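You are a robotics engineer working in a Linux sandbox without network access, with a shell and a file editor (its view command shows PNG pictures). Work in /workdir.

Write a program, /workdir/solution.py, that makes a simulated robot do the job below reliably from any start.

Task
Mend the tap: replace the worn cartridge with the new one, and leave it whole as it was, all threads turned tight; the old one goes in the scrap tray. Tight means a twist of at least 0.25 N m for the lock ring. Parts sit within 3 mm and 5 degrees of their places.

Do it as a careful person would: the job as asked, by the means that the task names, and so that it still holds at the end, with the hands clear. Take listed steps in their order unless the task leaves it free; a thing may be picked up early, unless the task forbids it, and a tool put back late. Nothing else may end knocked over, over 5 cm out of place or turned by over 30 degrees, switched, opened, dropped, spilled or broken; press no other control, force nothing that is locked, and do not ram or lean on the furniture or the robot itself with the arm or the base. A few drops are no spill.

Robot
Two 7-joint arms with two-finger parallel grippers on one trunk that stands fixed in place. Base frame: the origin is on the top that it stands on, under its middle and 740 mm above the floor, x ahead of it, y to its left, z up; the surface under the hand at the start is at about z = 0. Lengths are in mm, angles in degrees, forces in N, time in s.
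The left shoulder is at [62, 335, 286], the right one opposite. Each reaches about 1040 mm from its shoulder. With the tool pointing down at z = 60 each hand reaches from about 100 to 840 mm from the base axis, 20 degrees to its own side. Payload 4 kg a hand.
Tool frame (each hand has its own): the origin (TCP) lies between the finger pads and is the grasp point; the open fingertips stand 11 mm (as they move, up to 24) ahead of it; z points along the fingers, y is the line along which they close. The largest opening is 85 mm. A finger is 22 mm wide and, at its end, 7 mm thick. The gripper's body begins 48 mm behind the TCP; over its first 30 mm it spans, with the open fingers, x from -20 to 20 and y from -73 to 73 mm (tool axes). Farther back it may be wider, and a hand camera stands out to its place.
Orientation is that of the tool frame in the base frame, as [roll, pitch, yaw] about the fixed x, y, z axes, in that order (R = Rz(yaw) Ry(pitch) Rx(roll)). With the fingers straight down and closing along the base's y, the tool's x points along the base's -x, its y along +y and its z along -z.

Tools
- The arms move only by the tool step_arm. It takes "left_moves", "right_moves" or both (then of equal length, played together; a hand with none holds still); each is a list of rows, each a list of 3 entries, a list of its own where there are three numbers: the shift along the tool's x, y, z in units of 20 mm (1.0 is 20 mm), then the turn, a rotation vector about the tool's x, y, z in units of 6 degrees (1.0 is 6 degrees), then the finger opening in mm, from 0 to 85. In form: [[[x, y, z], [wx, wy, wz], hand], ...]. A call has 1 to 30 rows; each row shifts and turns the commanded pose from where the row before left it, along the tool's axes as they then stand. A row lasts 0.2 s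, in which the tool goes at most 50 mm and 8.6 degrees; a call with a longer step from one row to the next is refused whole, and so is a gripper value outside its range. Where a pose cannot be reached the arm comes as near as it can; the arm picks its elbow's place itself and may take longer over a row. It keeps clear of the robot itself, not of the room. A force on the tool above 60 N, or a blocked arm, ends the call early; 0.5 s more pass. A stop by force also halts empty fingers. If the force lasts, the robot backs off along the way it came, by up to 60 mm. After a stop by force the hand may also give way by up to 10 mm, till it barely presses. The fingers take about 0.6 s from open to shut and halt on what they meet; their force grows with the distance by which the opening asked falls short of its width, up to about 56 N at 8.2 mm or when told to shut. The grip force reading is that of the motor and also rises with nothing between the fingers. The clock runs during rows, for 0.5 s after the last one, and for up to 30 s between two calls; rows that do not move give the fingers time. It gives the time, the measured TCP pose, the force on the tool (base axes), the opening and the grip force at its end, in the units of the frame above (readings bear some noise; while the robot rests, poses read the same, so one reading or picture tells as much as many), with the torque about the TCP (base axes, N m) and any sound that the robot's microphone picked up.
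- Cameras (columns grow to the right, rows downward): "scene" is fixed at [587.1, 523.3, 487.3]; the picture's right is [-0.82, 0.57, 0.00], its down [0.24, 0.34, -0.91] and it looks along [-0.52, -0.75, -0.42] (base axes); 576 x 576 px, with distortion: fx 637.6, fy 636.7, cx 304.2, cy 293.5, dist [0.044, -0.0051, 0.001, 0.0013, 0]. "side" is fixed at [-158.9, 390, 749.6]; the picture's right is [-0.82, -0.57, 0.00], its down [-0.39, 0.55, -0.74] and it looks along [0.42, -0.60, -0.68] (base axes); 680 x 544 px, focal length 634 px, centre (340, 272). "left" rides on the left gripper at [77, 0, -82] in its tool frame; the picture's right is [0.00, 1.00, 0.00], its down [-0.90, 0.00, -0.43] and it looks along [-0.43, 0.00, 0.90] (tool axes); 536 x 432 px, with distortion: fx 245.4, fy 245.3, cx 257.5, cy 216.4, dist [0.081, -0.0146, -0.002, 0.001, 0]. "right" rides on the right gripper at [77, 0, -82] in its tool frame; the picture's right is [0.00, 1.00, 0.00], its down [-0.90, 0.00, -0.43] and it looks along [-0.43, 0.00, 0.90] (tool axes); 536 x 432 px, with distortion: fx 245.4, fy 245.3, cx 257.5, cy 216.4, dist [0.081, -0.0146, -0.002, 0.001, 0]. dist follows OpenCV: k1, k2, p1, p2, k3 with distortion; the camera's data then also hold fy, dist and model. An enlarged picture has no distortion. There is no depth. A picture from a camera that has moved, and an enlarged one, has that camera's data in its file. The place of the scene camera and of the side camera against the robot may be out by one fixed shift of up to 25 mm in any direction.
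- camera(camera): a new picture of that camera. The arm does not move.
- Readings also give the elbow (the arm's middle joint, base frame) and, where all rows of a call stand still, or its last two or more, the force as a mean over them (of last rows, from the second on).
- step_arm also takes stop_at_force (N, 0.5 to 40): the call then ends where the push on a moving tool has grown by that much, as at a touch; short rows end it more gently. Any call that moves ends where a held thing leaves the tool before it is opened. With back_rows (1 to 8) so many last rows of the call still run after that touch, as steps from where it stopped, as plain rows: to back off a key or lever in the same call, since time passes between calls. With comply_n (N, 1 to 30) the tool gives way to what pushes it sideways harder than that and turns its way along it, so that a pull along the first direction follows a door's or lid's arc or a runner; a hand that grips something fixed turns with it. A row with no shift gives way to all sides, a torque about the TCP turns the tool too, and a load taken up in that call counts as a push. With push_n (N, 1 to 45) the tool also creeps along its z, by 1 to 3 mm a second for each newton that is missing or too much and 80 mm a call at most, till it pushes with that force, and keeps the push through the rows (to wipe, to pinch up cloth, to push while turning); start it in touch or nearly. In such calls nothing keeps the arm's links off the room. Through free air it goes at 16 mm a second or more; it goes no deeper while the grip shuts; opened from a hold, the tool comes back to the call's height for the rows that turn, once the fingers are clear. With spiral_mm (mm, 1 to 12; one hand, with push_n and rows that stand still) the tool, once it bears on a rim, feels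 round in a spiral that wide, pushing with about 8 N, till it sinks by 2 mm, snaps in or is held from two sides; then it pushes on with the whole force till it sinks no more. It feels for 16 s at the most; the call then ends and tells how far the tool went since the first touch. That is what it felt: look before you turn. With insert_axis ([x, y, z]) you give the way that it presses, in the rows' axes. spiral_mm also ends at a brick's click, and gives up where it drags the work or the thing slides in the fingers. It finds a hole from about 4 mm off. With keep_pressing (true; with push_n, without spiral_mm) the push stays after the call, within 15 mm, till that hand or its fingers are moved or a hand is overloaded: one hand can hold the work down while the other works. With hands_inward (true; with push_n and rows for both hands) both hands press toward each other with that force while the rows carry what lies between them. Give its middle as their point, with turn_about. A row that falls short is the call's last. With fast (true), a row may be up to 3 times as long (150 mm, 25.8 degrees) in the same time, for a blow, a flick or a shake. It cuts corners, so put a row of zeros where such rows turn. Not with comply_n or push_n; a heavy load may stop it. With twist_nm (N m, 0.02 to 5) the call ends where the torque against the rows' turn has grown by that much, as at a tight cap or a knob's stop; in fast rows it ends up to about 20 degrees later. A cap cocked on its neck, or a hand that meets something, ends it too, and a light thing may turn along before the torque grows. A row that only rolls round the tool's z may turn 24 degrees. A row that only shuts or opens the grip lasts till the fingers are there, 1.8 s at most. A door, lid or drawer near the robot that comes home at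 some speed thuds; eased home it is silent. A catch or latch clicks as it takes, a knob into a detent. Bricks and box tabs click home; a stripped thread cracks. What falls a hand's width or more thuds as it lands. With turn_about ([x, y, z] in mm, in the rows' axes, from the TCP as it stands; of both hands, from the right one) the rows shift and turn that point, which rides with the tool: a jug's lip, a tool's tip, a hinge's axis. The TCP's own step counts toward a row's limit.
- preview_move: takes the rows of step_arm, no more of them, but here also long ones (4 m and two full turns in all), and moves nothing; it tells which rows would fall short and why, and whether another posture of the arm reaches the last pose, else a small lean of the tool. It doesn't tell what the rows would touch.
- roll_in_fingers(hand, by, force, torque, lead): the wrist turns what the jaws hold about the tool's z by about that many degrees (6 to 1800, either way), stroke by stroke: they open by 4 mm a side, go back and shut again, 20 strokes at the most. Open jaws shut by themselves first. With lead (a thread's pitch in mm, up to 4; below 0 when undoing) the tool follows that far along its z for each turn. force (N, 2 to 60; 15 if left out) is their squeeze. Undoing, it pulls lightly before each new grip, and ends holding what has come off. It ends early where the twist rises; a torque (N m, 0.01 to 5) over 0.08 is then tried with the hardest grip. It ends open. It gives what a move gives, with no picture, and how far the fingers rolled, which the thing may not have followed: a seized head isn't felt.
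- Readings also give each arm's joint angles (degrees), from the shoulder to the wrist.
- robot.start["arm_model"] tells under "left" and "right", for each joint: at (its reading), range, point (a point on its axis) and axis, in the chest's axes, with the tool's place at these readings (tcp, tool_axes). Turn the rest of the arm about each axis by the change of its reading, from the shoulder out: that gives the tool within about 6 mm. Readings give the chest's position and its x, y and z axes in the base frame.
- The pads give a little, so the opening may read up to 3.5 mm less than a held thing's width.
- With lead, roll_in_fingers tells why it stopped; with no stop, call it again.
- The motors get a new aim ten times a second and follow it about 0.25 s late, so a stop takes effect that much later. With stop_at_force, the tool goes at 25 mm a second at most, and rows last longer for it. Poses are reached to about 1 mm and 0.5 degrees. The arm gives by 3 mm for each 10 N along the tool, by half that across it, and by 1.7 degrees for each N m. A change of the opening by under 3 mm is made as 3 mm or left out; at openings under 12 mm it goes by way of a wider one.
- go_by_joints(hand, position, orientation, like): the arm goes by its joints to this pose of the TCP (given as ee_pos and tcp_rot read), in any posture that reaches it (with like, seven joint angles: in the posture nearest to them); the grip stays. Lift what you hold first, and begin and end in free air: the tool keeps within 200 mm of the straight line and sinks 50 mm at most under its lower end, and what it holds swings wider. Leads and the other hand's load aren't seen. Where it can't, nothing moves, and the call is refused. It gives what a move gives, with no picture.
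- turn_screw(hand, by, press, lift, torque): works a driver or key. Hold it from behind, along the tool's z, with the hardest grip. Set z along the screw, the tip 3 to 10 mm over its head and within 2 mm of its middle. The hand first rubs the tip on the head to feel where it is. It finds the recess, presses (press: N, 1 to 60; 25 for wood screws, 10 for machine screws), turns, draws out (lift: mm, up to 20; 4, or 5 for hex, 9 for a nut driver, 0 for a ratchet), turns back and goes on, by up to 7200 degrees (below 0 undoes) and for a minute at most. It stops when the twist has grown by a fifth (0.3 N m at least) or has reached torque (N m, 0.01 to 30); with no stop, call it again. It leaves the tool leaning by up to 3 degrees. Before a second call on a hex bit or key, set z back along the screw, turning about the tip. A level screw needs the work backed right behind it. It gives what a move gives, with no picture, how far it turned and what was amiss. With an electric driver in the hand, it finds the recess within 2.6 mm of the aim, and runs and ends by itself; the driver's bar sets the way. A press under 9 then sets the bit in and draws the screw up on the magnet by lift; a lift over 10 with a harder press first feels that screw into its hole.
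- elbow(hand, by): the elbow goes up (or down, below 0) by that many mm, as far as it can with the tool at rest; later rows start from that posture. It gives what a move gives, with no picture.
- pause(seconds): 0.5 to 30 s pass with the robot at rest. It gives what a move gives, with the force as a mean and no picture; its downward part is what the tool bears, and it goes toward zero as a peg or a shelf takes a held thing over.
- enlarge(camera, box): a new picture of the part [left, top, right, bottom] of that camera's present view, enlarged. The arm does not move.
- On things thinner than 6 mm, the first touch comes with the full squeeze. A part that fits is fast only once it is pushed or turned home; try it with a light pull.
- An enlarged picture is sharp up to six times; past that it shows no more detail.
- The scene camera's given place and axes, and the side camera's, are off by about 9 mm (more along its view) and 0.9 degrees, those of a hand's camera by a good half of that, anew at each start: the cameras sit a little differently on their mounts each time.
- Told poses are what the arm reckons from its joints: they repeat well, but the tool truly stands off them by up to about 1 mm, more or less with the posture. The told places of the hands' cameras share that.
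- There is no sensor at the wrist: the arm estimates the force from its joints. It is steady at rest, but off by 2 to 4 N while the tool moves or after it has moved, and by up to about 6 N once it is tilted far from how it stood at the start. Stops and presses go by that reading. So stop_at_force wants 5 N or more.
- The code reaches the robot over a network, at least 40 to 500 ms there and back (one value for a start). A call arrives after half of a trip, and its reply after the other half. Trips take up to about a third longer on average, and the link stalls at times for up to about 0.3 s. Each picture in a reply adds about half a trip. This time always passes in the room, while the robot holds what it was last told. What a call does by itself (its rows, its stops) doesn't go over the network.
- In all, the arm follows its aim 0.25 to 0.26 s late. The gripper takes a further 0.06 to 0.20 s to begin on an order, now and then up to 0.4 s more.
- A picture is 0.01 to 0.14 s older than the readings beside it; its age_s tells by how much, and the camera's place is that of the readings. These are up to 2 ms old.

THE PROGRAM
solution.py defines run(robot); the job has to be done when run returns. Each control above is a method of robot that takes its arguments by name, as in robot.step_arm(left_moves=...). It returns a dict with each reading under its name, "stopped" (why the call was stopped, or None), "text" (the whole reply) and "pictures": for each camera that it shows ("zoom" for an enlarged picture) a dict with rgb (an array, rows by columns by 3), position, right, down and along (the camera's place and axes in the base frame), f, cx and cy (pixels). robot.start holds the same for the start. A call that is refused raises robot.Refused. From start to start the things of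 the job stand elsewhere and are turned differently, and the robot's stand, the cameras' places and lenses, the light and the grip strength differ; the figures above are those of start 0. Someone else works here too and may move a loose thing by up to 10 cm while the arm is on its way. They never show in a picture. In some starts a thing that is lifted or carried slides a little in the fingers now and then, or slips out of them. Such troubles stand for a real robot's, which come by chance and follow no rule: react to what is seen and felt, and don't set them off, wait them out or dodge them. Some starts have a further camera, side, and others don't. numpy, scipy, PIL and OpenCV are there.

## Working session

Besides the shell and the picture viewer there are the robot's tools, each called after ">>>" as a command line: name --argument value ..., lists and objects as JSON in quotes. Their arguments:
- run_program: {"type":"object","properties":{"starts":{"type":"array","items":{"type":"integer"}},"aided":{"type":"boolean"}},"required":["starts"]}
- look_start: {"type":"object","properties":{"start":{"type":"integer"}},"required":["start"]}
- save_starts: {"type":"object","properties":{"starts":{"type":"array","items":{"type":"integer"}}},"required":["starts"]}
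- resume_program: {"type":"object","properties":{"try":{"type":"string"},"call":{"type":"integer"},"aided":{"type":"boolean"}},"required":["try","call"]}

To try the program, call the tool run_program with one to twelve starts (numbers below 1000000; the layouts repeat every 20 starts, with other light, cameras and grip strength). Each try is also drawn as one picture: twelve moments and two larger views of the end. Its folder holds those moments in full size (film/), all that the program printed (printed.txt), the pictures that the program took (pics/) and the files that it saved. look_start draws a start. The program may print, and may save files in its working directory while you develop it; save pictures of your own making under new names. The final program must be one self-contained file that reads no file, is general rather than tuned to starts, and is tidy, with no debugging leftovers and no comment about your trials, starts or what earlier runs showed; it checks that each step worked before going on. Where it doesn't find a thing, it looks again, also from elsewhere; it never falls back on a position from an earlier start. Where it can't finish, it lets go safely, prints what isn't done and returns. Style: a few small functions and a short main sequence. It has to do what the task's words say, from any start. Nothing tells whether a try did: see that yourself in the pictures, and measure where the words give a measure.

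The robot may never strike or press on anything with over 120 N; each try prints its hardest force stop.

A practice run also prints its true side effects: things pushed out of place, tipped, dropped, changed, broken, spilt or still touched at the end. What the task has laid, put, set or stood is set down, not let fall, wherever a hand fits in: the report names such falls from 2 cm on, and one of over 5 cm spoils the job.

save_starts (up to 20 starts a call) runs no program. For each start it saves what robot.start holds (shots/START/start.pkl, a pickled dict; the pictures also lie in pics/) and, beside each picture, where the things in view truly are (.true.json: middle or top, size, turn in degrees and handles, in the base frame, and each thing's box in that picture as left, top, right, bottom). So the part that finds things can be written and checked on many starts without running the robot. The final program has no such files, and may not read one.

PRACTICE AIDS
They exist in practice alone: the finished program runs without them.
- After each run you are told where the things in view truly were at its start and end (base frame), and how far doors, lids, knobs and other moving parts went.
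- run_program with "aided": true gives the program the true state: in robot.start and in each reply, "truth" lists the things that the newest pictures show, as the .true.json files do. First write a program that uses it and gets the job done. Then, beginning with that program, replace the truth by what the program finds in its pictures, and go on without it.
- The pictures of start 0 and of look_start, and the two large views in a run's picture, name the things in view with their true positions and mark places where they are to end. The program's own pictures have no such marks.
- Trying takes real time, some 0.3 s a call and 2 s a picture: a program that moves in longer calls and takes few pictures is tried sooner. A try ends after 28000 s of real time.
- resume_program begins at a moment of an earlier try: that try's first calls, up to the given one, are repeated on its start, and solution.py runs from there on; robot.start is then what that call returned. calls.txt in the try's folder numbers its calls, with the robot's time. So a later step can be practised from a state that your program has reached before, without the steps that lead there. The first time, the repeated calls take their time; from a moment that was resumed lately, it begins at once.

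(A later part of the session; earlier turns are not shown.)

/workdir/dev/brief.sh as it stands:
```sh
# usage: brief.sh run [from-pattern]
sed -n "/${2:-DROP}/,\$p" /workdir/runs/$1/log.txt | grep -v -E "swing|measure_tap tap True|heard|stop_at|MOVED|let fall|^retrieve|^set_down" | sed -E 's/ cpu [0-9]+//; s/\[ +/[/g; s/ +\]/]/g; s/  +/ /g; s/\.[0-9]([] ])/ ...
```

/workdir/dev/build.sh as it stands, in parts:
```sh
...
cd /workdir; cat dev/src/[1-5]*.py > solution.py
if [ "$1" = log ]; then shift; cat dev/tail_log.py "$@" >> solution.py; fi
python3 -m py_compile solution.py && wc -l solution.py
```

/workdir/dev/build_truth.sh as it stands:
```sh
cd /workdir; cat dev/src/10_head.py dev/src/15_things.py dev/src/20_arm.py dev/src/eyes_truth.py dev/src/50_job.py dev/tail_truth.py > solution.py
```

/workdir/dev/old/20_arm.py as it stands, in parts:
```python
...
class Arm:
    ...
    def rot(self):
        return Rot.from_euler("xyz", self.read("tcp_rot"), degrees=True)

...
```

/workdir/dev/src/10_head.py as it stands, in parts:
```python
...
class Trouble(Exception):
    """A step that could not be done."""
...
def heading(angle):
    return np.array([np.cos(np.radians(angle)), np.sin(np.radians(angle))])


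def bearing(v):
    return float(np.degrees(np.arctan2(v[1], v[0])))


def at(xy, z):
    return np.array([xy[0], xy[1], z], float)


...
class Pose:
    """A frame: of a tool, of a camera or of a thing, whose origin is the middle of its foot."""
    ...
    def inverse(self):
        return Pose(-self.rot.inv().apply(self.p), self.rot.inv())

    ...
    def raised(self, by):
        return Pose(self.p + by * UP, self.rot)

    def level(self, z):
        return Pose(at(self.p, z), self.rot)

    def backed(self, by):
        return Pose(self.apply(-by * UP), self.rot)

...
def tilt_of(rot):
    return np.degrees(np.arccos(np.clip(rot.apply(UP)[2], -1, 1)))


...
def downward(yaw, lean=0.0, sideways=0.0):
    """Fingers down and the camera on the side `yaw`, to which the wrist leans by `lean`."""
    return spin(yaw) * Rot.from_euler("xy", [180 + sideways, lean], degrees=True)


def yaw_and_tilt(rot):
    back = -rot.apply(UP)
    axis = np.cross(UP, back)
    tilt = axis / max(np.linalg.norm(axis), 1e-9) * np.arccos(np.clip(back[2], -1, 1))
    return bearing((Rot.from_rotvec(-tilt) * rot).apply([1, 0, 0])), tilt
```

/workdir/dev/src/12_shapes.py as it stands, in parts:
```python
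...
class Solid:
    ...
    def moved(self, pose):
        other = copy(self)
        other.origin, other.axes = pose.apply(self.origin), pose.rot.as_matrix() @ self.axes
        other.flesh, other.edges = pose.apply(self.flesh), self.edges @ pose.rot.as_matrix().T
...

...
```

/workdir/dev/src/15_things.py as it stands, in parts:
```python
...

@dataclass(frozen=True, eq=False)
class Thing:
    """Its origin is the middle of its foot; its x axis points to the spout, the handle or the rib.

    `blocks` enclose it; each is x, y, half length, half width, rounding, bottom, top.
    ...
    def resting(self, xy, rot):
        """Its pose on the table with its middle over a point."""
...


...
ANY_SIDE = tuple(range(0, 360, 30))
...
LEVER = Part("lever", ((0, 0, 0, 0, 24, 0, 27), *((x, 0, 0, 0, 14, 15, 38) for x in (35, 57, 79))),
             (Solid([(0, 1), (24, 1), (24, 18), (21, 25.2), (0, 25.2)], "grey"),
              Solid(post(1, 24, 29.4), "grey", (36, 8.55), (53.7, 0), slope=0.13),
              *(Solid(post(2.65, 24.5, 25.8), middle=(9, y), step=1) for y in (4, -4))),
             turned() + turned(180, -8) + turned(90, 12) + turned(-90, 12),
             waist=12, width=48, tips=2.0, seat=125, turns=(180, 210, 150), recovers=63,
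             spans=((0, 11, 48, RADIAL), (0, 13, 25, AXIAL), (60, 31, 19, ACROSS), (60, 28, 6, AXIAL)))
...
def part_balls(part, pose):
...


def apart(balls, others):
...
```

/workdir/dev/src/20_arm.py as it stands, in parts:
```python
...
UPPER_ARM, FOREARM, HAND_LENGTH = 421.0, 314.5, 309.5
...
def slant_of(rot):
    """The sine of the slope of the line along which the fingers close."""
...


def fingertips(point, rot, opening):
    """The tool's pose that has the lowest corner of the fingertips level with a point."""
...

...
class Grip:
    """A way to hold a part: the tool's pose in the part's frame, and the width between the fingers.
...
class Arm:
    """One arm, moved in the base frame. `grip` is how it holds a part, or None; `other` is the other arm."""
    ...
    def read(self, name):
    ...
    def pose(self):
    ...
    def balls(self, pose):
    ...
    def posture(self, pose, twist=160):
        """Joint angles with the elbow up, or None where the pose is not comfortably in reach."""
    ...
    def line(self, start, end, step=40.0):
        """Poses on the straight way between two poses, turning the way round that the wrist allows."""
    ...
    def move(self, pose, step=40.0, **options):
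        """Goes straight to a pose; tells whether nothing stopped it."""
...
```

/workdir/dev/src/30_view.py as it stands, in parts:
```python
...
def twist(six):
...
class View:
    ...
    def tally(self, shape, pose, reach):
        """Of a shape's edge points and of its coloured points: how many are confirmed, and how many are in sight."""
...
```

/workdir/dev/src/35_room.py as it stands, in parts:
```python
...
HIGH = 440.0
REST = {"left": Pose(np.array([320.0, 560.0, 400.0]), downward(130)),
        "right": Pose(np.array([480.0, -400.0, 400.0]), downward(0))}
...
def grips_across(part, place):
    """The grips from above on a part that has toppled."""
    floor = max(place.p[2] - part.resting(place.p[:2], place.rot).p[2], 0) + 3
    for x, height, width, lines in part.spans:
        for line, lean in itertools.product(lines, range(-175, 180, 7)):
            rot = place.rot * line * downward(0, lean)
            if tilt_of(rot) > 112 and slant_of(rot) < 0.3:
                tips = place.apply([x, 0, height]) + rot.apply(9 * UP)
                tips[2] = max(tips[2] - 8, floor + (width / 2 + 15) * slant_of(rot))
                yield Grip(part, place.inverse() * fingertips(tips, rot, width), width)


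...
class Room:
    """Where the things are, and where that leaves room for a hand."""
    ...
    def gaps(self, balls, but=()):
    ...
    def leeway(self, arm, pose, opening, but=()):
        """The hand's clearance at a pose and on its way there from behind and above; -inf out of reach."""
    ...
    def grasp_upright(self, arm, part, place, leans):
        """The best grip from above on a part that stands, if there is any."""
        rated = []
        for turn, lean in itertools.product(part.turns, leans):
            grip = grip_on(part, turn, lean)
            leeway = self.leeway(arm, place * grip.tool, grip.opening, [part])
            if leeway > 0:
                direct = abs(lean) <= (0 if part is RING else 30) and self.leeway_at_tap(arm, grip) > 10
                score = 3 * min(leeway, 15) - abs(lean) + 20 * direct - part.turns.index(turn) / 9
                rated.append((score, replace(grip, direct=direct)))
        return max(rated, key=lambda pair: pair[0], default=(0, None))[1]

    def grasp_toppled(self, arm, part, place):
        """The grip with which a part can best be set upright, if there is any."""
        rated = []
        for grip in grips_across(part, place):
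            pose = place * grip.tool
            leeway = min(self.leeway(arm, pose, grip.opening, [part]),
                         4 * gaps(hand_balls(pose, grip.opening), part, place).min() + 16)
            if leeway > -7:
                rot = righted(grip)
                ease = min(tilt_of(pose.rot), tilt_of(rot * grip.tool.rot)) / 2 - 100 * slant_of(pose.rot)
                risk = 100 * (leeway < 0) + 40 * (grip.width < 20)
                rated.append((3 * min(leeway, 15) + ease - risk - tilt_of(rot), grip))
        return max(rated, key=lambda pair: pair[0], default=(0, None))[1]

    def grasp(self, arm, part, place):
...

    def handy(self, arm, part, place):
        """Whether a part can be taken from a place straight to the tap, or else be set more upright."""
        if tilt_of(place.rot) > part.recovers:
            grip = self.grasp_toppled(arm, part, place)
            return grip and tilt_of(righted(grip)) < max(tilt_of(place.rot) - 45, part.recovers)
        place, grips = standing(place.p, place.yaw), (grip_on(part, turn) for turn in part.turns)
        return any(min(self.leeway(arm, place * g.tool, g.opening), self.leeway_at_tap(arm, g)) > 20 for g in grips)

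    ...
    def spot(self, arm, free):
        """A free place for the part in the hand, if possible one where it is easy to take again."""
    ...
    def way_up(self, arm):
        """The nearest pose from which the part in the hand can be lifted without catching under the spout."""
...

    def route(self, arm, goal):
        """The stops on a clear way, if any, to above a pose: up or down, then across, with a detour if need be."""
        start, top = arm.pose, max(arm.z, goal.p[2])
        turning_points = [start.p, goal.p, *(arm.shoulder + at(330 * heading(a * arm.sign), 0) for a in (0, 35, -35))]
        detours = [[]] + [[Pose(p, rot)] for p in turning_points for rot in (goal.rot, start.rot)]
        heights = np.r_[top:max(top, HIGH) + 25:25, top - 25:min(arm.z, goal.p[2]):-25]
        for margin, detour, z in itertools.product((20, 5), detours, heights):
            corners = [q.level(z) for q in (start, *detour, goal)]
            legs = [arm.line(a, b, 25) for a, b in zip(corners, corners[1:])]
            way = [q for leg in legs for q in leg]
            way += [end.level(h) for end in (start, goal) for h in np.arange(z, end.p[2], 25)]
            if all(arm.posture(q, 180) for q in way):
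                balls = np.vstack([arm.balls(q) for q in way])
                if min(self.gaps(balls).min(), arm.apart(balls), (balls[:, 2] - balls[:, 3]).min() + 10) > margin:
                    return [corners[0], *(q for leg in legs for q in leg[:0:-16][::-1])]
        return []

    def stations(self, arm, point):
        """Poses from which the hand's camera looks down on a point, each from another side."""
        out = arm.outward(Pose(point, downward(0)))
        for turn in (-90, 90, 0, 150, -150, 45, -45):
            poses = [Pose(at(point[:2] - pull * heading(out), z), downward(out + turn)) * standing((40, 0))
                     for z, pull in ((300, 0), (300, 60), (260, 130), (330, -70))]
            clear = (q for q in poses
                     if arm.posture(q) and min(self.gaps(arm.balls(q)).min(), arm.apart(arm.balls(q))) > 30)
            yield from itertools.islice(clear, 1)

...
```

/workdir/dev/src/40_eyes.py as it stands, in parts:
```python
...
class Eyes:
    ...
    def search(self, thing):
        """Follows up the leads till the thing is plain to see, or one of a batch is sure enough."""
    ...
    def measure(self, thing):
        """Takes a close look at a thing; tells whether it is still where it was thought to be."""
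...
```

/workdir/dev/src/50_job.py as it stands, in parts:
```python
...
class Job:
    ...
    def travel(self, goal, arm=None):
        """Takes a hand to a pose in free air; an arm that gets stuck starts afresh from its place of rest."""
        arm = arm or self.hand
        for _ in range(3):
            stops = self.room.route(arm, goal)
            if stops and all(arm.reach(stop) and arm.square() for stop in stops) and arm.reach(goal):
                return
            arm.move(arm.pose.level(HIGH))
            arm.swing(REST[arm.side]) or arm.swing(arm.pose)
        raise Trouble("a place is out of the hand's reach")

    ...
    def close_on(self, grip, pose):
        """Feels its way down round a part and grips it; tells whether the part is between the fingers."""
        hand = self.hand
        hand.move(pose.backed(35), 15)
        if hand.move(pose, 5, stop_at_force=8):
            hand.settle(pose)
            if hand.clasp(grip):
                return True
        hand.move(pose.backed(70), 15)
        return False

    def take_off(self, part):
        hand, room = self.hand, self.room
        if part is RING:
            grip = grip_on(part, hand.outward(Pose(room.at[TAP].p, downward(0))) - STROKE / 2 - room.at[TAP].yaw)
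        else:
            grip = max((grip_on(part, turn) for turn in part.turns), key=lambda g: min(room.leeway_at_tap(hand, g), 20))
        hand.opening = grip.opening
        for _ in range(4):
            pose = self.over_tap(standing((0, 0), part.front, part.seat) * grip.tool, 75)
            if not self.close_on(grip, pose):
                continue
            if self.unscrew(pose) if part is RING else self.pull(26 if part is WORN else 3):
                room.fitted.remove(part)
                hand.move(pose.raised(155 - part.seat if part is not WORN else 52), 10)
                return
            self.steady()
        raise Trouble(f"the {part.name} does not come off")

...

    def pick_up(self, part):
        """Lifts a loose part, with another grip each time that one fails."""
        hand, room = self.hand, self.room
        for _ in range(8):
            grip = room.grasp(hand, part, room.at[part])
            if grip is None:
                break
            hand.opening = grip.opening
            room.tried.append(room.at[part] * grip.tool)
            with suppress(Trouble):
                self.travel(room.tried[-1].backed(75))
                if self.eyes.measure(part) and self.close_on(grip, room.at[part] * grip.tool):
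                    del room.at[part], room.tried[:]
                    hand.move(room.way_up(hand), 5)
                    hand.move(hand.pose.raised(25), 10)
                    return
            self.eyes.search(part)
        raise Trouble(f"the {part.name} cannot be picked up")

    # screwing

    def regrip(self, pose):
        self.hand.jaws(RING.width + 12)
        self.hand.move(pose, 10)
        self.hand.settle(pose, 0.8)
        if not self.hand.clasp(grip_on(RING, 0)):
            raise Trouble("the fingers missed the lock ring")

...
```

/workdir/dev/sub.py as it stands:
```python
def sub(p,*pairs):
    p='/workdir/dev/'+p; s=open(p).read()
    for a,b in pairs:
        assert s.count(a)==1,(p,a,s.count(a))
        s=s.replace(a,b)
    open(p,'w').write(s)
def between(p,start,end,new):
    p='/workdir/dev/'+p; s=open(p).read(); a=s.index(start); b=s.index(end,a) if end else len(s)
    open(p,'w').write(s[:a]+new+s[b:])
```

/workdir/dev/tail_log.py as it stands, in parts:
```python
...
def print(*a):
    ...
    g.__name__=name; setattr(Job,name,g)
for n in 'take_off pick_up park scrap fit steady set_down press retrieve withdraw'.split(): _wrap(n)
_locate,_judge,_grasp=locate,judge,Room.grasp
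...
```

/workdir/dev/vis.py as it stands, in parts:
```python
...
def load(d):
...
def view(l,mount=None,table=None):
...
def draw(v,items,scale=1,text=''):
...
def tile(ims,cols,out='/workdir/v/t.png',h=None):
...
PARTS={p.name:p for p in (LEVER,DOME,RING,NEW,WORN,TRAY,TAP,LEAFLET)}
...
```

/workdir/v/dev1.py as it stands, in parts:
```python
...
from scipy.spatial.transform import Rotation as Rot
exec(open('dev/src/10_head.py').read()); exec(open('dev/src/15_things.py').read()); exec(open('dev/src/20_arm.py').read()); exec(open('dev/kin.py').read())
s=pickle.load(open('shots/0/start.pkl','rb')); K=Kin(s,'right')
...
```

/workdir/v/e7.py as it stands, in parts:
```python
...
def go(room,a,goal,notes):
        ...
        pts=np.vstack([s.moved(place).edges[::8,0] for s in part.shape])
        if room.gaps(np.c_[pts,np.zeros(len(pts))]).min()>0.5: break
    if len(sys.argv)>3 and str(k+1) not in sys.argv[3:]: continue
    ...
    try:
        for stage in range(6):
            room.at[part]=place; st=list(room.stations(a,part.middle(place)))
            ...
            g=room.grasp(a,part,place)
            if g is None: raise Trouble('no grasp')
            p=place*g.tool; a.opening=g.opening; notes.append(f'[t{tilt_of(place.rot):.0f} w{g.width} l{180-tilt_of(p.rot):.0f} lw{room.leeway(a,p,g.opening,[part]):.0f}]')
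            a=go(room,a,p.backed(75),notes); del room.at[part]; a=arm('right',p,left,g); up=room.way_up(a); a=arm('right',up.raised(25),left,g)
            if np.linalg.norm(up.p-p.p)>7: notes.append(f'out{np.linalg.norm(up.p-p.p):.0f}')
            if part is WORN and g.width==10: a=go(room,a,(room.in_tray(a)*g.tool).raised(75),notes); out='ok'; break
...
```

```bash
cd /workdir; for s in 5 8; do echo == $s; bash dev/brief.sh 029_start$s DROP 230 | tail -42; done
```

```text
== 5
 DROP lever from [223 -223 189 90] rel tap [-73 17 189]
 LANDED lever [128.0, -307.0, 12] rel [-155 112 12] yaw 79 tilt 174 leads [155 -255 20] [135 -305 20] [241 -151 125] [135 -355 20] [265 -175 20] pic 51
 inspect lever at [155 -255 20] 0.76 153 [136 -272 26 -102 175] TRUE [128.0, -307.0, 12] 79 tilt 174 pic 54
pick_up 657 call 326 lever
 grasp lever width 48 turn 75 lean 147 world lean 35 direct False leeway 17 righted 89
 measure lever True 0.79 [134 -273 26 -100 175] TRUE [128.0, -307.0, 12] 79 tilt 174 pic 56
fit 677 call 337
park 677 call 337
Stopped a place is out of the hand's reach
withdraw 699 call 341
park 702 call 342
 grip lever 0.29 [481 -482 64 -4 88] TRUE [514.0, -470.0, 69] 180 tilt 74 slid [0 0 0] pic 57
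 measure lever False 0.06 [476 -484 23 -3 89] TRUE [516.0, -428.0, 12] 178 tilt 174 pic 58
 LANDED lever [516.0, -428.0, 12] rel [-277 -275 12] yaw 178 tilt 174 leads [495 -425 20] [595 -415 20] [545 -425 20] [645 -415 20] [695 -405 20] pic 59
 inspect lever at [495 -425 20] 0.79 177 [481 -427 27 -2 172] TRUE [516.0, -428.0, 12] 178 tilt 174 pic 62
== 8
 DROP lever from [256 -218 176 89] rel tap [-69 -17 176]
 LANDED lever [322.0, -337.0, 18] rel [-188 -82 18] yaw 104 tilt 0 leads [325 -275 20] [315 -325 20] [240 -149 125] [325 -375 20] [275 -175 20] pic 17
 inspect lever at [325 -275 20] 0.91 289 [314 -302 -0 -75 0] err [0 1 -0 0] pic 20
pick_up 272 call 122 lever
 grasp lever width 48 turn -150 lean 10 world lean 10 direct True leeway 3 righted 0
 measure lever True 0.82 [313 -303 0 -75 0] err [-0 1 0 0] pic 22
park 288 call 130
 grip lever 0.76 [379 -439 45 90 0] err [1 -0 1 0] slid [-0 0 -0] pic 23
 measure lever True 0.86 [379 -439 0 88 0] err [0 0 0 -0] pic 24
pick_up 310 call 142 lever
 grasp lever width 48 turn 180 lean 0 world lean 0 direct True leeway 109 righted 0
 measure lever True 0.83 [379 -439 0 88 0] err [0 0 0 -0] pic 25
 DROP lever from [299 -163 182 90] rel tap [-14 -60 182]
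 LANDED lever [347.0, -114.0, 20] rel [34 -107 20] yaw -84 tilt 133 leads [335 -135 20] [240 -149 125] [275 -175 20] [375 -105 20] [325 -85 20] pic 26
 inspect lever at [335 -135 20] 0.81 263 [336 -147 32 94 133] TRUE [347.0, -114.0, 20] -84 tilt 133 pic 29
pick_up 386 call 193 lever
 grasp lever width 48 turn -105 lean 154 world lean 22 direct False leeway -5 righted 91
 measure lever True 0.74 [337 -147 32 95 133] TRUE [347.0, -114.0, 20] -84 tilt 133 pic 32
 !! 405 [321 -142 76] ['stops so far: 1, the hardest at 81 N', 'stopped in row 3 (right hand): the force on the tool passed its limit at 81 N (the readings are from after the stop); the commanded pose is now the measured one']
 LANDED lever [347.0, -114.0, 20] rel [34 -107 20] yaw -84 tilt 133 leads [335 -135 20] [240 -149 125] [335 -85 20] [545 -295 20] [385 -125 20] pic 33
 inspect lever at [335 -135 20] 0.82 268 [336 -146 32 94 132] TRUE [347.0, -114.0, 20] -84 tilt 133 pic 36
 grasp lever NONE [336 -146 32 94 132] TRUE [347.0, -114.0, 20] -84 tilt 133
Stopped the lever cannot be picked up
withdraw 463 call 236
```

```bash
cd /workdir; for s in 4 11 18; do echo == $s; bash dev/brief.sh 029_start$s | grep -E "DROP|LANDED|grasp|False|grip|!!|slipped" | sed -E 's/leads.*//; s/rel (tap )?\[[^]]*\]//' | cut -c1-125 | head -60; done; bash dev/brief.sh 029_start5 | grep -E "DROP|LANDED|grasp|False|grip|!!|slipped" | sed -E 's/leads.*//; s/rel (tap )?\[[^]]*\]//' | cut -c1-125 | head -14
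```

```text
== 4
 DROP lever from [342 -167 189 89] 
 LANDED lever [288.0, -160.0, 18]  yaw -80 tilt 0 
 grasp lever width 48 turn 180 lean 0 world lean 0 direct True leeway 18 righted 0
 grip lever 0.86 [339 -340 44 118 0] err [-0 -1 -0 -1] slid [-0 0 0] pic 23
 grasp lever width 48 turn 180 lean 0 world lean 0 direct True leeway 63 righted 0
 DROP lever from [432 -160 189 89] 
 LANDED lever [418.0, -250.0, 12]  yaw 96 tilt 174 
 grasp lever width 19 turn 0 lean 175 world lean 1 direct False leeway 29 righted 171
 grip lever 0.96 [340 -338 69 -89 171] TRUE [340.0, -373.0, 60] 90 tilt 170 slid [-0 0 3] pic 38
 LANDED lever [340.0, -374.0, 12]  yaw 89 tilt 174 
 grasp lever width 48 turn 120 lean 133 world lean 44 direct False leeway 62 righted 89
 grip lever 0.71 [338 -330 67 -164 89] TRUE [309.0, -355.0, 80] 14 tilt 87 slid [-0 -0 2] pic 46
 measure lever False 0.39 [328 -330 24 -164 89] TRUE [296.0, -357.0, 19] 15 tilt 90 pic 47
 LANDED lever [296.0, -357.0, 19]  yaw 15 tilt 90 
 LANDED lever [296.0, -357.0, 19]  yaw 15 tilt 90 
 grasp lever width 25 turn 147 lean 90 world lean 23 direct False leeway 57 righted 50
 grip lever 0.52 [344 -340 68 109 49] TRUE [322.0, -310.0, 68] -72 tilt 50 slid [-0 0 4] pic 59
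 measure lever False 0.07 [342 -349 25 110 50] err [-19 -9 25 -45] pic 60
 LANDED lever [331.0, -326.0, 18]  yaw -24 tilt 0 
 LANDED lever [331.0, -326.0, 18]  yaw -24 tilt 0 
 grasp lever width 48 turn 180 lean 0 world lean 0 direct True leeway 46 righted 0
 grip lever 0.83 [288 -31 200 88 0] err [0 -1 -0 -1] slid [0 0 0] pic 74
 DROP lever from [152 -182 175 90] 
 LANDED lever [150.0, -285.0, 12]  yaw 99 tilt 174 
 grasp lever width 48 turn 90 lean 126 world lean 51 direct False leeway 12 righted 62
 grip lever 0.73 [339 -343 61 22 60] TRUE [369.0, -320.0, 67] -158 tilt 65 slid [0 0 7] pic 83
 measure lever False 0.25 [335 -343 20 21 61] TRUE [354.0, -285.0, 12] -165 tilt 174 pic 84
 LANDED lever [354.0, -285.0, 12]  yaw -165 tilt 174 
 grasp lever width 48 turn -60 lean 133 world lean 39 direct False leeway 17 righted 89
 grip lever 0.97 [333 -327 71 -166 89] TRUE [310.0, -357.0, 80] 19 tilt 94 slid [-1 -1 -4] pic 91
 measure lever False 0.24 [328 -332 24 -164 89] TRUE [302.0, -357.0, 19] 17 tilt 90 pic 92
 LANDED lever [302.0, -357.0, 19]  yaw 17 tilt 90 
 LANDED lever [302.0, -357.0, 19]  yaw 17 tilt 90 
 grasp lever width 25 turn 147 lean 90 world lean 23 direct False leeway 55 righted 50
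 grip lever 0 [345 -340 67 109 49] TRUE [324.0, -311.0, 68] -72 tilt 50 slid [0 1 3] pic 104
 measure lever False 0.07 [342 -344 25 109 50] err [-18 -4 25 -39] pic 105
 LANDED lever [332.0, -322.0, 18]  yaw -31 tilt 0 
 LANDED lever [332.0, -322.0, 18]  yaw -31 tilt 0 
 grasp lever width 48 turn 180 lean 0 world lean 0 direct True leeway 47 righted 0
 grip lever 0.87 [288 -31 198 87 0] err [0 -0 -0 -1] slid [0 0 0] pic 119
 !! 1339 [289 -51 149] ['the right tool went since the first touch: [-0.3, -0.5, -12]', 'stopped in row 3 (right hand): it sa
== 11
 DROP lever from [283 -142 178 90] 
 LANDED lever [325.0, -291.0, 12]  yaw 96 tilt 174 
 grasp lever width 48 turn -60 lean 147 world lean 31 direct False leeway 29 righted 96
 !! 293 [327 -258 102] ['stopped in row 2 (right hand): the held thing left the tool; the commanded pose is now the measured 
the lever slipped out of the fingers
 LANDED lever [399.0, -307.0, 19]  yaw 64 tilt 90 
 grasp lever width 6 turn -7 lean 90 world lean 2 direct False leeway 28 righted 50
 grip lever 0.65 [332 -441 69 87 50] TRUE [314.0, -407.0, 74] -100 tilt 51 slid [0 -1 -8] pic 30
 measure lever False 0.24 [338 -442 17 89 50] err [5 -3 17 -19] pic 31
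 LANDED lever [322.0, -407.0, 18]  yaw -71 tilt 0 
 LANDED lever [322.0, -407.0, 18]  yaw -71 tilt 0 
 grasp lever width 48 turn 180 lean 0 world lean 0 direct True leeway 110 righted 0
 DROP lever from [431 -110 187 90] 
 LANDED lever [354.0, -92.0, 18]  yaw -74 tilt 0 
 grasp lever width 48 turn -150 lean 0 world lean 0 direct True leeway 10 righted 0
 grip lever 0.82 [230 16 198 89 0] err [-0 -0 -0 0] slid [0 0 0] pic 51
 DROP lever from [366 -98 189 90] 
 LANDED lever [367.0, -207.0, 12]  yaw 93 tilt 174 
 grasp lever width 48 turn 105 lean 140 world lean 44 direct False leeway 18 righted 90
 grip lever 0.81 [313 -446 75 135 90] TRUE [302.0, -411.0, 67] -44 tilt 94 slid [-0 0 4] pic 62
 measure lever False 0.21 [308 -455 32 135 90] TRUE [298.0, -412.0, 19] -45 tilt 90 pic 63
 LANDED lever [298.0, -412.0, 19]  yaw -45 tilt 90 
 grasp lever width 25 turn -147 lean 90 world lean 23 direct False leeway 123 righted 50
 grip lever 0.48 [317 -445 66 130 50] TRUE [305.0, -409.0, 64] -52 tilt 50 slid [-0 -0 4] pic 70
 measure lever False 0 [316 -454 25 131 50] err [13 4 25 65] pic 71
 LANDED lever [317.0, -428.0, 18]  yaw -114 tilt 0 
 LANDED lever [317.0, -428.0, 18]  yaw -114 tilt 0 
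 grasp lever width 48 turn 180 lean 0 world lean 0 direct True leeway 110 righted 0
 grip lever 0 [241 18 199 91 0] TRUE [239.0, 53.0, 217] -87 tilt 3 slid [-0 -0 0] pic 85
== 18
 DROP lever from [228 -179 174 90] 
 LANDED lever [213.0, -352.0, 12]  yaw 78 tilt 174 
 grasp lever width 48 turn 90 lean 133 world lean 49 direct False leeway 7 righted 89
 measure lever False 0.28 [219 -317 27 -100 174] TRUE [213.0, -352.0, 12] 78 tilt 174 pic 33
 LANDED lever [213.0, -352.0, 12]  yaw 78 tilt 174 
 grasp lever width 48 turn -60 lean 126 world lean 52 direct False leeway 6 righted 90
 LANDED lever [211.0, -351.0, 12]  yaw 79 tilt 174 
 grasp lever width 48 turn -75 lean 126 world lean 59 direct False leeway 10 righted 90
 measure lever False 0.38 [219 -314 27 -100 168] TRUE [211.0, -351.0, 12] 79 tilt 174 pic 54
 LANDED lever [211.0, -351.0, 12]  yaw 79 tilt 174 
 grasp lever width 48 turn 120 lean 126 world lean 50 direct False leeway 5 righted 90
 measure lever False 0.45 [211 -308 27 -99 174] TRUE [211.0, -351.0, 12] 79 tilt 174 pic 66
 LANDED lever [211.0, -351.0, 12]  yaw 79 tilt 174 
 grasp lever width 48 turn 60 lean 140 world lean 46 direct False leeway 1 righted 90
 measure lever False 0 [215 -315 27 -100 171] TRUE [211.0, -351.0, 12] 79 tilt 174 pic 72
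 LANDED lever [211.0, -351.0, 12]  yaw 79 tilt 174 
 grasp lever width 48 turn 75 lean 133 world lean 46 direct False leeway 3 righted 89
 measure lever False 0.28 [215 -315 26 -103 174] TRUE [211.0, -351.0, 12] 79 tilt 174 pic 84
 LANDED lever [211.0, -351.0, 12]  yaw 79 tilt 174 
 grasp lever width 48 turn 135 lean 133 world lean 53 direct False leeway 4 righted 90
 grip lever 0.43 [328 -401 74 103 89] TRUE [345.0, -365.0, 67] -81 tilt 88 slid [0 0 0] pic 91
 measure lever False 0.16 [333 -400 30 102 89] TRUE [345.0, -364.0, 19] -82 tilt 90 pic 92
 LANDED lever [345.0, -364.0, 19]  yaw -82 tilt 90 
 grasp lever width 25 turn -147 lean 90 world lean 26 direct False leeway 84 righted 50
 grip lever 0 [303 -205 67 -169 49] TRUE [266.0, -200.0, 66] 10 tilt 50 slid [0 -0 3] pic 100
 measure lever False 0.09 [310 -210 25 -169 50] err [2 10 25 33] pic 101
 LANDED lever [277.0, -207.0, 18]  yaw -23 tilt 0 
 LANDED lever [277.0, -207.0, 18]  yaw -23 tilt 0 
 grasp lever width 48 turn 180 lean 0 world lean 0 direct True leeway 41 righted 0
 DROP lever from [245 -203 189 89] 
 LANDED lever [151.0, -285.0, 19]  yaw 58 tilt 90 
 grasp lever width 25 turn 147 lean 90 world lean 25 direct False leeway 31 righted 50
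 grip lever 0.55 [307 -205 70 78 50] TRUE [302.0, -167.0, 68] -101 tilt 50 slid [-0 0 0] pic 119
 measure lever False 0.14 [300 -207 25 78 50] err [-17 0 25 -51] pic 120
 LANDED lever [297.0, -182.0, 18]  yaw -50 tilt 0 
 LANDED lever [297.0, -182.0, 18]  yaw -50 tilt 0 
 grasp lever width 48 turn 180 lean 0 world lean 0 direct True leeway 35 righted 0
 grip lever 0.76 [190 -31 198 88 0] err [0 -0 -0 -1] slid [0 0 0] pic 134
 !! 1703 [189 -51 149] ['the right tool went since the first touch: [0.0, -0.2, -11]', 'stopped in row 3 (right hand): it san
 DROP lever from [245 -100 157 90] 
 LANDED lever [273.0, -40.0, 27]  yaw -21 tilt 90 
 grasp lever width 25 turn -21 lean 90 world lean 28 direct False leeway 31 righted 50
 grip lever 0.86 [304 -191 66 171 50] TRUE [268.0, -200.0, 65] -8 tilt 50 slid [0 0 0] pic 158
 measure lever False 0.03 [297 -192 21 169 50] err [-11 -7 21 -39] pic 159
 LANDED lever [280.0, -201.0, 18]  yaw 29 tilt 0 
 grasp lever width 48 turn 180 lean 0 world lean 0 direct True leeway 37 righted 0
 grip lever 0.77 [189 -31 200 88 0] err [-0 0 0 -1] slid [-0 -0 0] pic 168
 DROP lever from [223 -223 189 90] 
 LANDED lever [128.0, -307.0, 12]  yaw 79 tilt 174 
 grasp lever width 48 turn 75 lean 147 world lean 35 direct False leeway 17 righted 89
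 grip lever 0.29 [481 -482 64 -4 88] TRUE [514.0, -470.0, 69] 180 tilt 74 slid [0 0 0] pic 57
 measure lever False 0.06 [476 -484 23 -3 89] TRUE [516.0, -428.0, 12] 178 tilt 174 pic 58
 LANDED lever [516.0, -428.0, 12]  yaw 178 tilt 174 
```

```bash
cd /workdir; export OMP_NUM_THREADS=1 OPENBLAS_NUM_THREADS=1; cat > v/e6.py <<'E'
import sys; sys.path.insert(0,'/workdir/dev')
from vis import *
ims=[]
for run,ii in (('029_start18',(33,54,66,72)),('029_start5',(54,56,57)),('029_start8',(32,))):
  log=load('/workdir/runs/'+run)
  for i in ii:
    l=log[i]; v=view(l); pose=twist(np.array(l['held'] if l['load'] else l['at']['lever']))
    ims.append(draw(v,[(LEVER.shape,pose)],1,run[4:]+' '+str(i))); print(v.tally(LEVER.shape,pose,0.8))
tile(ims,4,h=380)
E
python3 v/e6.py
```

```text
(np.int64(63), 201, np.int64(19), np.int64(80))
(np.int64(87), 200, np.int64(69), np.int64(79))
(np.int64(81), 203, np.int64(35), np.int64(80))
(np.int64(57), 178, np.int64(29), np.int64(80))
(np.int64(3), 270, np.int64(42), np.int64(67))
(np.int64(118), 197, np.int64(58), np.int64(80))
(np.int64(25), 110, np.int64(39), np.int64(59))
(np.int64(171), 214, np.int64(42), np.int64(80))
```

View /workdir/v/t.png

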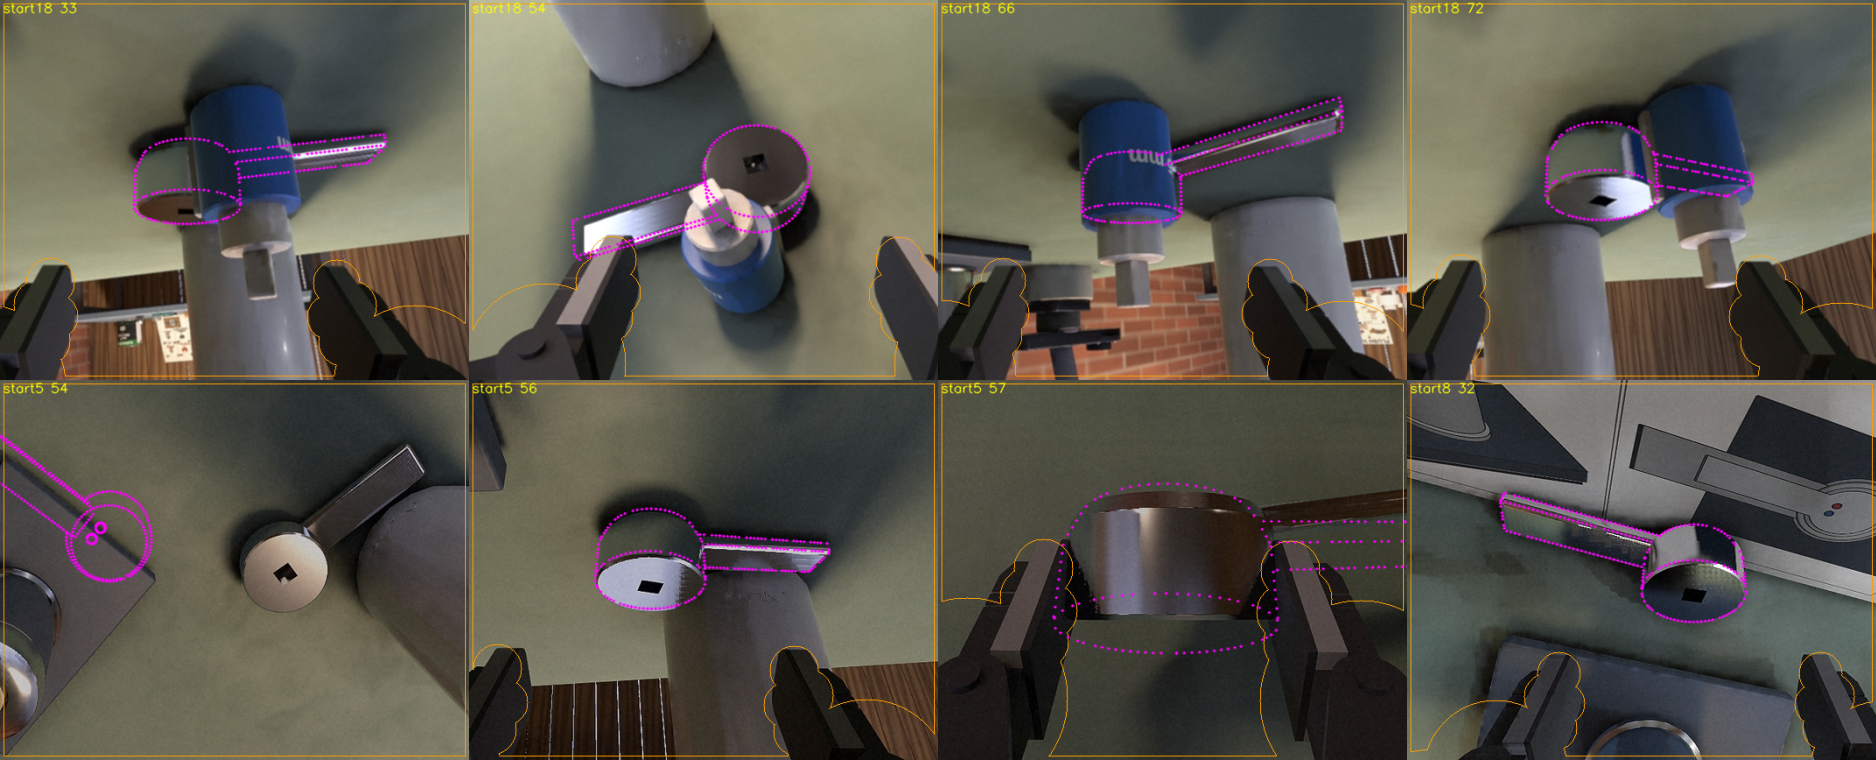

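```bash
cd /workdir; export OMP_NUM_THREADS=1 OPENBLAS_NUM_THREADS=1; grep -h "grasp new" runs/02[3-8]*/log.txt | awk '{for(i=1;i<=NF;i++) if($i=="leeway") print $(i+1)}' | sort -n | tr '\n' ' '; echo; grep -A8 "^park 677" runs/029_start5/log.txt | cut -c1-200; cat > v/e9.py <<'E'
import sys; sys.path.insert(0,'/workdir/dev')
from vis import *
class L: reading={}
def arm(side,pose,other=None,grip=None):
    a=Arm(L,side); a.other=other; a.grip=grip
    j=a.posture(pose,180) or [0]*7
    L.reading.update({f'{side}_ee_pos':pose.p,f'{side}_tcp_rot':pose.rot.as_euler('xyz',degrees=True),f'{side}_joint angles':j,f'{side}_opening':85,f'{side}_elbow':a.shoulder+[0,0,400]}); return a
left=arm('left',REST['left'])
log=load('/workdir/runs/029_start5'); l=log[57]
room=Room(); room.at.update({PARTS[n]:twist(np.array(v)) for n,v in l['at'].items() if n in PARTS}); room.fitted=[PARTS[n] for n in l['fitted']]
g=Grip(LEVER,twist(np.array(l['held'])).inverse()*l['tool'],48)
a=arm('right',REST['right'],left,g); goal=l['tool']; print(goal.p,l['rot'],a.posture(goal),yaw_and_tilt(goal.rot))
for z in range(100,460,25):
    way=a.line(a.pose.level(z),goal.level(z),25); balls=np.vstack([a.balls(q) for q in way])
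    print(z,''.join('.' if a.posture(q,180) else 'X' for q in way),round(room.gaps(balls).min()),round((balls[:,2]-balls[:,3]).min()))
for q in way[::2]: 
    w=q.backed(HAND_LENGTH).p-a.shoulder; print(round(np.linalg.norm(w)),round(np.hypot(*w[:2])),round(bearing(w)),a.posture(q,180) and np.round(a.posture(q,180)))
print(len(room.route(a,goal)))
E
python3 v/e9.py
```

```text
18 19 27 31 38 40 41 47 47 47 48 49 52 69 69 78 79 81 
park 677.4 call 337
   swing 699.9 [-10.0, 16.0, -1.0, 71.0, 0.0, 94.0, 10.0]
Stopped a place is out of the hand's reach
withdraw 699.9 call 341
park 702.9 call 342
   swing 712.5 [-50.0, 39.0, -2.0, 69.0, -44.0, 109.0, 139.0]
   grip lever 0.29 [ 481.2 -482.6   64.    -4.1   88.8] TRUE [514.0, -470.0, 69.0] 180.0 tilt 74 slid [0. 0. 0.] cpu 0 pic 57
set_down 714.7 call 348 [ 479.2 -492.    23.9   -3.8] 
    718.2 {'stop_at_force': 6.0} [ 477.9 -494.9   33.9] 103 [-1.   1.2  1.1] -0.14
[ 478.3 -494.6   75.1] [159.3, -56.2, 103.3] [-49.10109475849716, np.float64(61.58099583001768), 0.0, np.float64(81.12668263710316), -42.57012870234729, np.float64(84.50110680549237), np.float64(164.62869324923952)] (92.16063754743708, array([ 1. , -0.2,  0. ]))
100 .................. 25 24
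125 .................. 27 49
150 .................. 30 74
175 .................. 34 99
200 .................. 39 124
225 .................. 46 149
250 .................. 55 174
275 .................. 65 199
300 .................. 75 224
325 .................. 84 249
350 .................. 96 274
375 .................X 111 299
400 ...............XXX 129 324
425 .............XXXXX 149 349
450 ..........XXXXXXXX 170 374
637 426 -9 [ -9.  16.   0.  61.   0. 103.   9.]
637 429 -16 [-16.  17.   0.  61.  -7. 103.  25.]
638 437 -22 [-22.  18.   0.  60. -14. 104.  41.]
639 451 -28 [-28.  20.   0.  60. -21. 106.  56.]
641 467 -33 [-33.  22.   0.  60. -27. 108.  70.]
642 487 -38 None
644 508 -42 None
646 529 -45 None
647 551 -48 None
3
```

```bash
cd /workdir; sed -n 330,350p runs/029_start5/calls.txt; export OMP_NUM_THREADS=1; cat >> v/e9.py <<'E'
l=log[56]; room.at.update({PARTS[n]:twist(np.array(v)) for n,v in l['at'].items() if n in PARTS}); room.at.pop(LEVER)
start=l['tool'].backed(-75).raised(31); a=arm('right',start,left,g); print(start.p,l['rot'],a.posture(start,180),room.gaps(a.balls(start)).min())
place=room.spot(a,lambda b:True); goal=(place*g.tool).raised(45); print(goal.p,yaw_and_tilt(goal.rot),len(room.route(a,goal)))
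for nm,a in (('start',a),('rest',None)):
  a=a or arm('right',REST['right'],left,g); print(nm,len(room.route(a,goal)))
  for z in range(100,460,50):
    way=a.line(a.pose.level(z),goal.level(z),25); balls=np.vstack([a.balls(q) for q in way])
    print(z,''.join('.' if a.posture(q,180) else 'X' for q in way),round(room.gaps(balls).min()),round((balls[:,2]-balls[:,3]).min()))
E
python3 v/e9.py | tail -21
```

```text
330 668.1 s enlarge
331 669.5 s step_arm
332 671.7 s step_arm
333 672.6 s step_arm
334 673.4 s step_arm
335 675.1 s step_arm
336 676.1 s step_arm
337 677.4 s step_arm
338 688.0 s step_arm
339 690.5 s step_arm
340 693.0 s step_arm
341 699.9 s go_by_joints
342 702.9 s step_arm
343 706.3 s step_arm
344 707.1 s step_arm
345 710.9 s step_arm
346 712.5 s go_by_joints
347 714.7 s step_arm
348 714.8 s enlarge
349 716.1 s step_arm
350 718.2 s step_arm
3
[ 140.95 -272.55   60.99] [174.3, 34.9, -0.4] [18.669018067048025, np.float64(35.88573012467926), 0.0, np.float64(139.5768714973063), -8.277140782292093, np.float64(39.78913489211158), np.float64(-9.232011985042192)] -9.097240027151464
[ 365.78 -473.9    75.32] (122.0770778580625, array([ 0.96,  0.33, -0.  ])) 0
start 0
100 ...................... -18 5
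150 ...................... -12 55
200 ...................... -9 105
250 .....................X -9 155
300 ...................XXX -9 205
350 ..............XXXXXXXX -9 255
400 XXXXXXXXXXXXXXXXXXXXXX 29 305
450 XXXXXXXXXXXXXXXXXXXXXX 75 355
rest 3
100 ...................... 25 18
150 ...................... 30 68
200 ...................... 39 118
250 .....................X 55 168
300 ..................XXXX 75 218
350 ..............XXXXXXXX 96 268
400 ..........XXXXXXXXXXXX 129 318
450 .....XXXXXXXXXXXXXXXXX 170 368
```

```bash
cd /workdir; export OMP_NUM_THREADS=1 OPENBLAS_NUM_THREADS=1; cat > /tmp/ed.py <<'E'
import sys; sys.path.insert(0,'/workdir/dev')
from sub import *
sub('src/15_things.py',('recovers=63,','recovers=53,'))
between('src/35_room.py','    def route(self','    def stations','''    def clearance(self, arm, pose):
        balls = arm.balls(pose)
        return min(self.gaps(balls).min(), arm.apart(balls), (balls[:, 2] - balls[:, 3]).min() + 10)

    def route(self, arm, goal):
        """The stops on a clear way, if any, to above a pose: up or down, then across, with a detour if need be."""
        start, top = arm.pose, max(arm.z, goal.p[2])
        turning_points = [start.p, goal.p, *(arm.shoulder + at(330 * heading(a * arm.sign), 0) for a in (0, 35, -35))]
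        detours = [[]] + [[Pose(p, rot)] for p in turning_points for rot in (goal.rot, start.rot)]
        heights = np.r_[top:max(top, HIGH) + 25:25, top - 25:min(arm.z, goal.p[2]):-25]
        margins = (20, 20), (5, 5), (self.clearance(arm, start) - 3, 5)
        for (first, later), detour, z in itertools.product(margins, detours, heights):
            corners = [q.level(z) for q in (start, *detour, goal)]
            legs = [arm.line(a, b, 25) for a, b in zip(corners, corners[1:])]
            way = [q for leg in legs for q in leg]
            way += [end.level(h) for end in (start, goal) for h in np.arange(z, end.p[2], 25)]
            if all(arm.posture(q, 180) for q in way) and all(
                    self.clearance(arm, q) > min(first + np.hypot(*(q.p - start.p)[:2]) / 3, later) for q in way):
                return [corners[0], *(q for leg in legs for q in leg[:0:-16][::-1])]
        return []

''')
sub('src/35_room.py',
('''            clear = (q for q in poses
                     if arm.posture(q) and min(self.gaps(arm.balls(q)).min(), arm.apart(arm.balls(q))) > 30)
            yield from itertools.islice(clear, 1)''','''            yield from itertools.islice((q for q in poses if arm.posture(q) and self.clearance(arm, q) > 30), 1)'''),
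('            if leeway > 0:\n                direct','            if leeway > 2:\n                direct'),
('if leeway > -7:','if leeway > 2:'),
('''                risk = 100 * (leeway < 0) + 40 * (grip.width < 20)
                rated.append((3 * min(leeway, 15) + ease - risk - tilt_of(rot), grip))''','''                rated.append((3 * min(leeway, 15) + ease - 40 * (grip.width < 20) - tilt_of(rot), grip))'''),
('''    floor = max(place.p[2] - part.resting(place.p[:2], place.rot).p[2], 0) + 3
''',''),
('floor + (width / 2 + 15) * slant_of(rot)','part.floor(place) + 3 + (width / 2 + 15) * slant_of(rot)'),
('''    def handy(self''','''    def shove(self, arm, part):
        """Where the shut fingers begin and end a push that gets a part out of a tight place."""
        place, rated = self.at[part], []
        middle = at(part.middle(place), part.floor(place) + 7)
        for way, yaw, lean in itertools.product(ANY_SIDE, ANY_SIDE, (0, 25, -25)):
            step = at(heading(way), 0)
            poses = [fingertips(middle + by * step, downward(yaw, lean), 0) for by in (-52, -20, 10, 40)]
            room = [self.gaps(part_balls(part, Pose(place.p + by * step, place.rot)), [part]).min() for by in (0, 30, 70)]
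            if self.leeway(arm, poses[0], 0) > 2 and all(self.leeway(arm, q, 0, [part]) > 2 for q in poses[1:]):
                rated.append((room[2] + 3 * min(room[1] - room[0], 0) - abs(lean) / 5, poses[0], poses[-1]))
        if not rated:
            raise Trouble(f"the fingers cannot get at the {part.name}")
        return max(rated, key=lambda entry: entry[0])[1:]

    def handy(self'''))
sub('src/15_things.py',('''

@dataclass(frozen=True, eq=False)
class Part(Thing):''','''
    def floor(self, pose):
        """The height of what it lies on."""
        return max(pose.p[2] - self.resting(pose.p[:2], pose.rot).p[2], 0)


@dataclass(frozen=True, eq=False)
class Part(Thing):'''))
between('src/50_job.py','    def pick_up(self, part):','    # screwing','''    def shove(self, part):
        """Pushes a part out of a place that is too tight for the open hand."""
        hand, (start, end) = self.hand, self.room.shove(self.hand, part)
        hand.opening = 0
        self.travel(start.backed(75))
        if hand.move(start, 5, stop_at_force=8):
            hand.move(end, 5, stop_at_force=8)
        hand.move(hand.pose.backed(70), 15)
        hand.opening = 85.0

    def pick_up(self, part):
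        """Lifts a loose part. It looks for it again if that fails, and tries another grip if it has not moved."""
        hand, room, unmoved = self.hand, self.room, False
        for _ in range(8):
            place = room.at[part]
            grip = room.grasp(hand, part, place)
            if grip is None:
                self.shove(part)
            else:
                hand.opening = grip.opening
                with suppress(Trouble):
                    self.travel((place * grip.tool).backed(75))
                    if (self.eyes.measure(part) or unmoved) and self.close_on(grip, room.at[part] * grip.tool):
                        del room.at[part], room.tried[:]
                        hand.move(room.way_up(hand), 5)
                        hand.move(hand.pose.raised(25), 10)
                        return
            self.eyes.search(part)
            unmoved = np.linalg.norm(part.middle(room.at[part]) - part.middle(place)) < 6
            if unmoved and grip:
                room.tried.append(place * grip.tool)
        raise Trouble(f"the {part.name} cannot be picked up")

''')
sub('src/50_job.py',('''        hand.move(pose.backed(35), 15)
        if hand.move(pose, 5''','''        if hand.move(pose, 5'''),
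('''        for _ in range(3):
            stops =''','''        for _ in range(4):
            stops ='''))
sub('tail_log.py',("'take_off pick_up","'shove take_off pick_up"))
E
python3 /tmp/ed.py; python3 v/e9.py | grep -E "^(start|rest)"; python3 - <<'E'
s=open('/workdir/v/e7.py').read()
s=s.replace("            if g is None: raise Trouble('no grasp')\n","""            if g is None:
                b,e=room.shove(a,part); a.opening=0; a=go(room,a,b.backed(75),notes); d=(e.p-b.p)/92; notes.append(f'SHOVE{bearing(d):.0f}'); a=arm('right',e.backed(70),left)
                place=Pose(place.p+70*d,place.rot); continue
""").replace("for stage in range(6)","for stage in range(7)").replace(".min()>0.5: break",".min()>0.5 and room.gaps(np.c_[pts,np.zeros(len(pts))]).min()<float(os.environ.get('NEAR',999)): break")
open('/workdir/v/e7.py','w').write(s)
E
(NEAR=10 timeout 520 python3 v/e7.py 7 70 > v/a.txt 2>&1 &); NEAR=10 timeout 520 python3 v/e7.py 8 70 > v/b.txt 2>&1; sleep 3; cat v/a.txt v/b.txt | wc -l; cat v/a.txt v/b.txt | grep -E "^[^o]|SHOVE|via"
```

```text
start 3
rest 3
140
ok dome [ 293. -153.   28.] near (3, 'lever') SHOVE0 SHOVE-90 [t90 w56 l48 lw5] [t0 w56 l0 lw117] 5s
FAIL the fingers cannot get at the worn cartridge worn cartridge [209. 144.  20.] near (7, 'scrap tray') 2s
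FAIL the fingers cannot get at the lever lever [308. 108.  16.] near (3, 'tap') 2s
FAIL the fingers cannot get at the new cartridge new cartridge [286.  66.  20.] near (3, 'tap') 2s
ok lever [ 404. -272.   28.] near (8, 'leaflet') SHOVE-60 [t90 w6 l24 lw54] [t0 w48 l0 lw48] 3s
ok dome [ 253. -110.   28.] near (10, 'tap') SHOVE180 [t90 w56 l48 lw15] [t0 w56 l0 lw25] 4s
FAIL the fingers cannot get at the worn cartridge worn cartridge [269. 184.  20.] near (8, 'scrap tray') 2s
ok lever [ 399. -183.   12.] near (5, 'leaflet') SHOVE-90 [t0 w48 l30 lw3] 2s
FAIL no route new cartridge [412. 186.  20.] near (10, 'leaflet') viaREST 2s
FAIL no route worn cartridge [227. 377.  30.] near (7, 'scrap tray') viaREST 2s
FAIL the fingers cannot get at the new cartridge new cartridge [110.  31.  20.] near (4, 'tap') 2s
FAIL the fingers cannot get at the dome dome [110. -48.  28.] near (4, 'tap') 1s
FAIL the fingers cannot get at the worn cartridge worn cartridge [151. 193.  20.] near (6, 'scrap tray') 1s
FAIL the fingers cannot get at the lever lever [ 147. -237.   12.] near (3, 'tap') 1s
ok new cartridge [ 145. -193.   20.] near (5, 'tap') [t90 w36 l62 lw14] viaREST [t0 w10 l0 lw66] 7s
FAIL the fingers cannot get at the dome dome [ 166. -238.   28.] near (9, 'tap') 1s
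```

```bash
cd /workdir; export OMP_NUM_THREADS=1 OPENBLAS_NUM_THREADS=1; sed -i 's/ANY_SIDE, ANY_SIDE, (0, 25, -25))/ANY_SIDE, ANY_SIDE, (0, 25, -25, 45))/' dev/src/35_room.py; A=$(grep -n "cannot get" v/a.txt | cut -d: -f1); B=$(grep -n "cannot get" v/b.txt | cut -d: -f1); sed -i 's/; print(notes,"righted".*$//' v/e7.py; (NEAR=10 python3 v/e7.py 7 70 $A > v/c.txt &) ; NEAR=10 python3 v/e7.py 8 70 $B; sleep 10; cat v/c.txt
```

```text
FAIL the fingers cannot get at the new cartridge new cartridge [286.  66.  20.] near (3, 'tap') 2s
FAIL the fingers cannot get at the worn cartridge worn cartridge [269. 184.  20.] near (8, 'scrap tray') 2s
FAIL the fingers cannot get at the new cartridge new cartridge [110.  31.  20.] near (4, 'tap') 2s
FAIL the fingers cannot get at the dome dome [110. -48.  28.] near (4, 'tap') 2s
FAIL the fingers cannot get at the worn cartridge worn cartridge [151. 193.  20.] near (6, 'scrap tray') 2s
ok lever [ 147. -237.   12.] near (3, 'tap') SHOVE150 [t0 w48 l30 lw9] [t0 w48 l0 lw110] 2s
ok dome [ 166. -238.   28.] near (9, 'tap') SHOVE150 [t90 w56 l34 lw14] [t0 w56 l0 lw61] 3s
FAIL the fingers cannot get at the worn cartridge worn cartridge [209. 144.  20.] near (7, 'scrap tray') 2s
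FAIL the fingers cannot get at the lever lever [308. 108.  16.] near (3, 'tap') 2s
```

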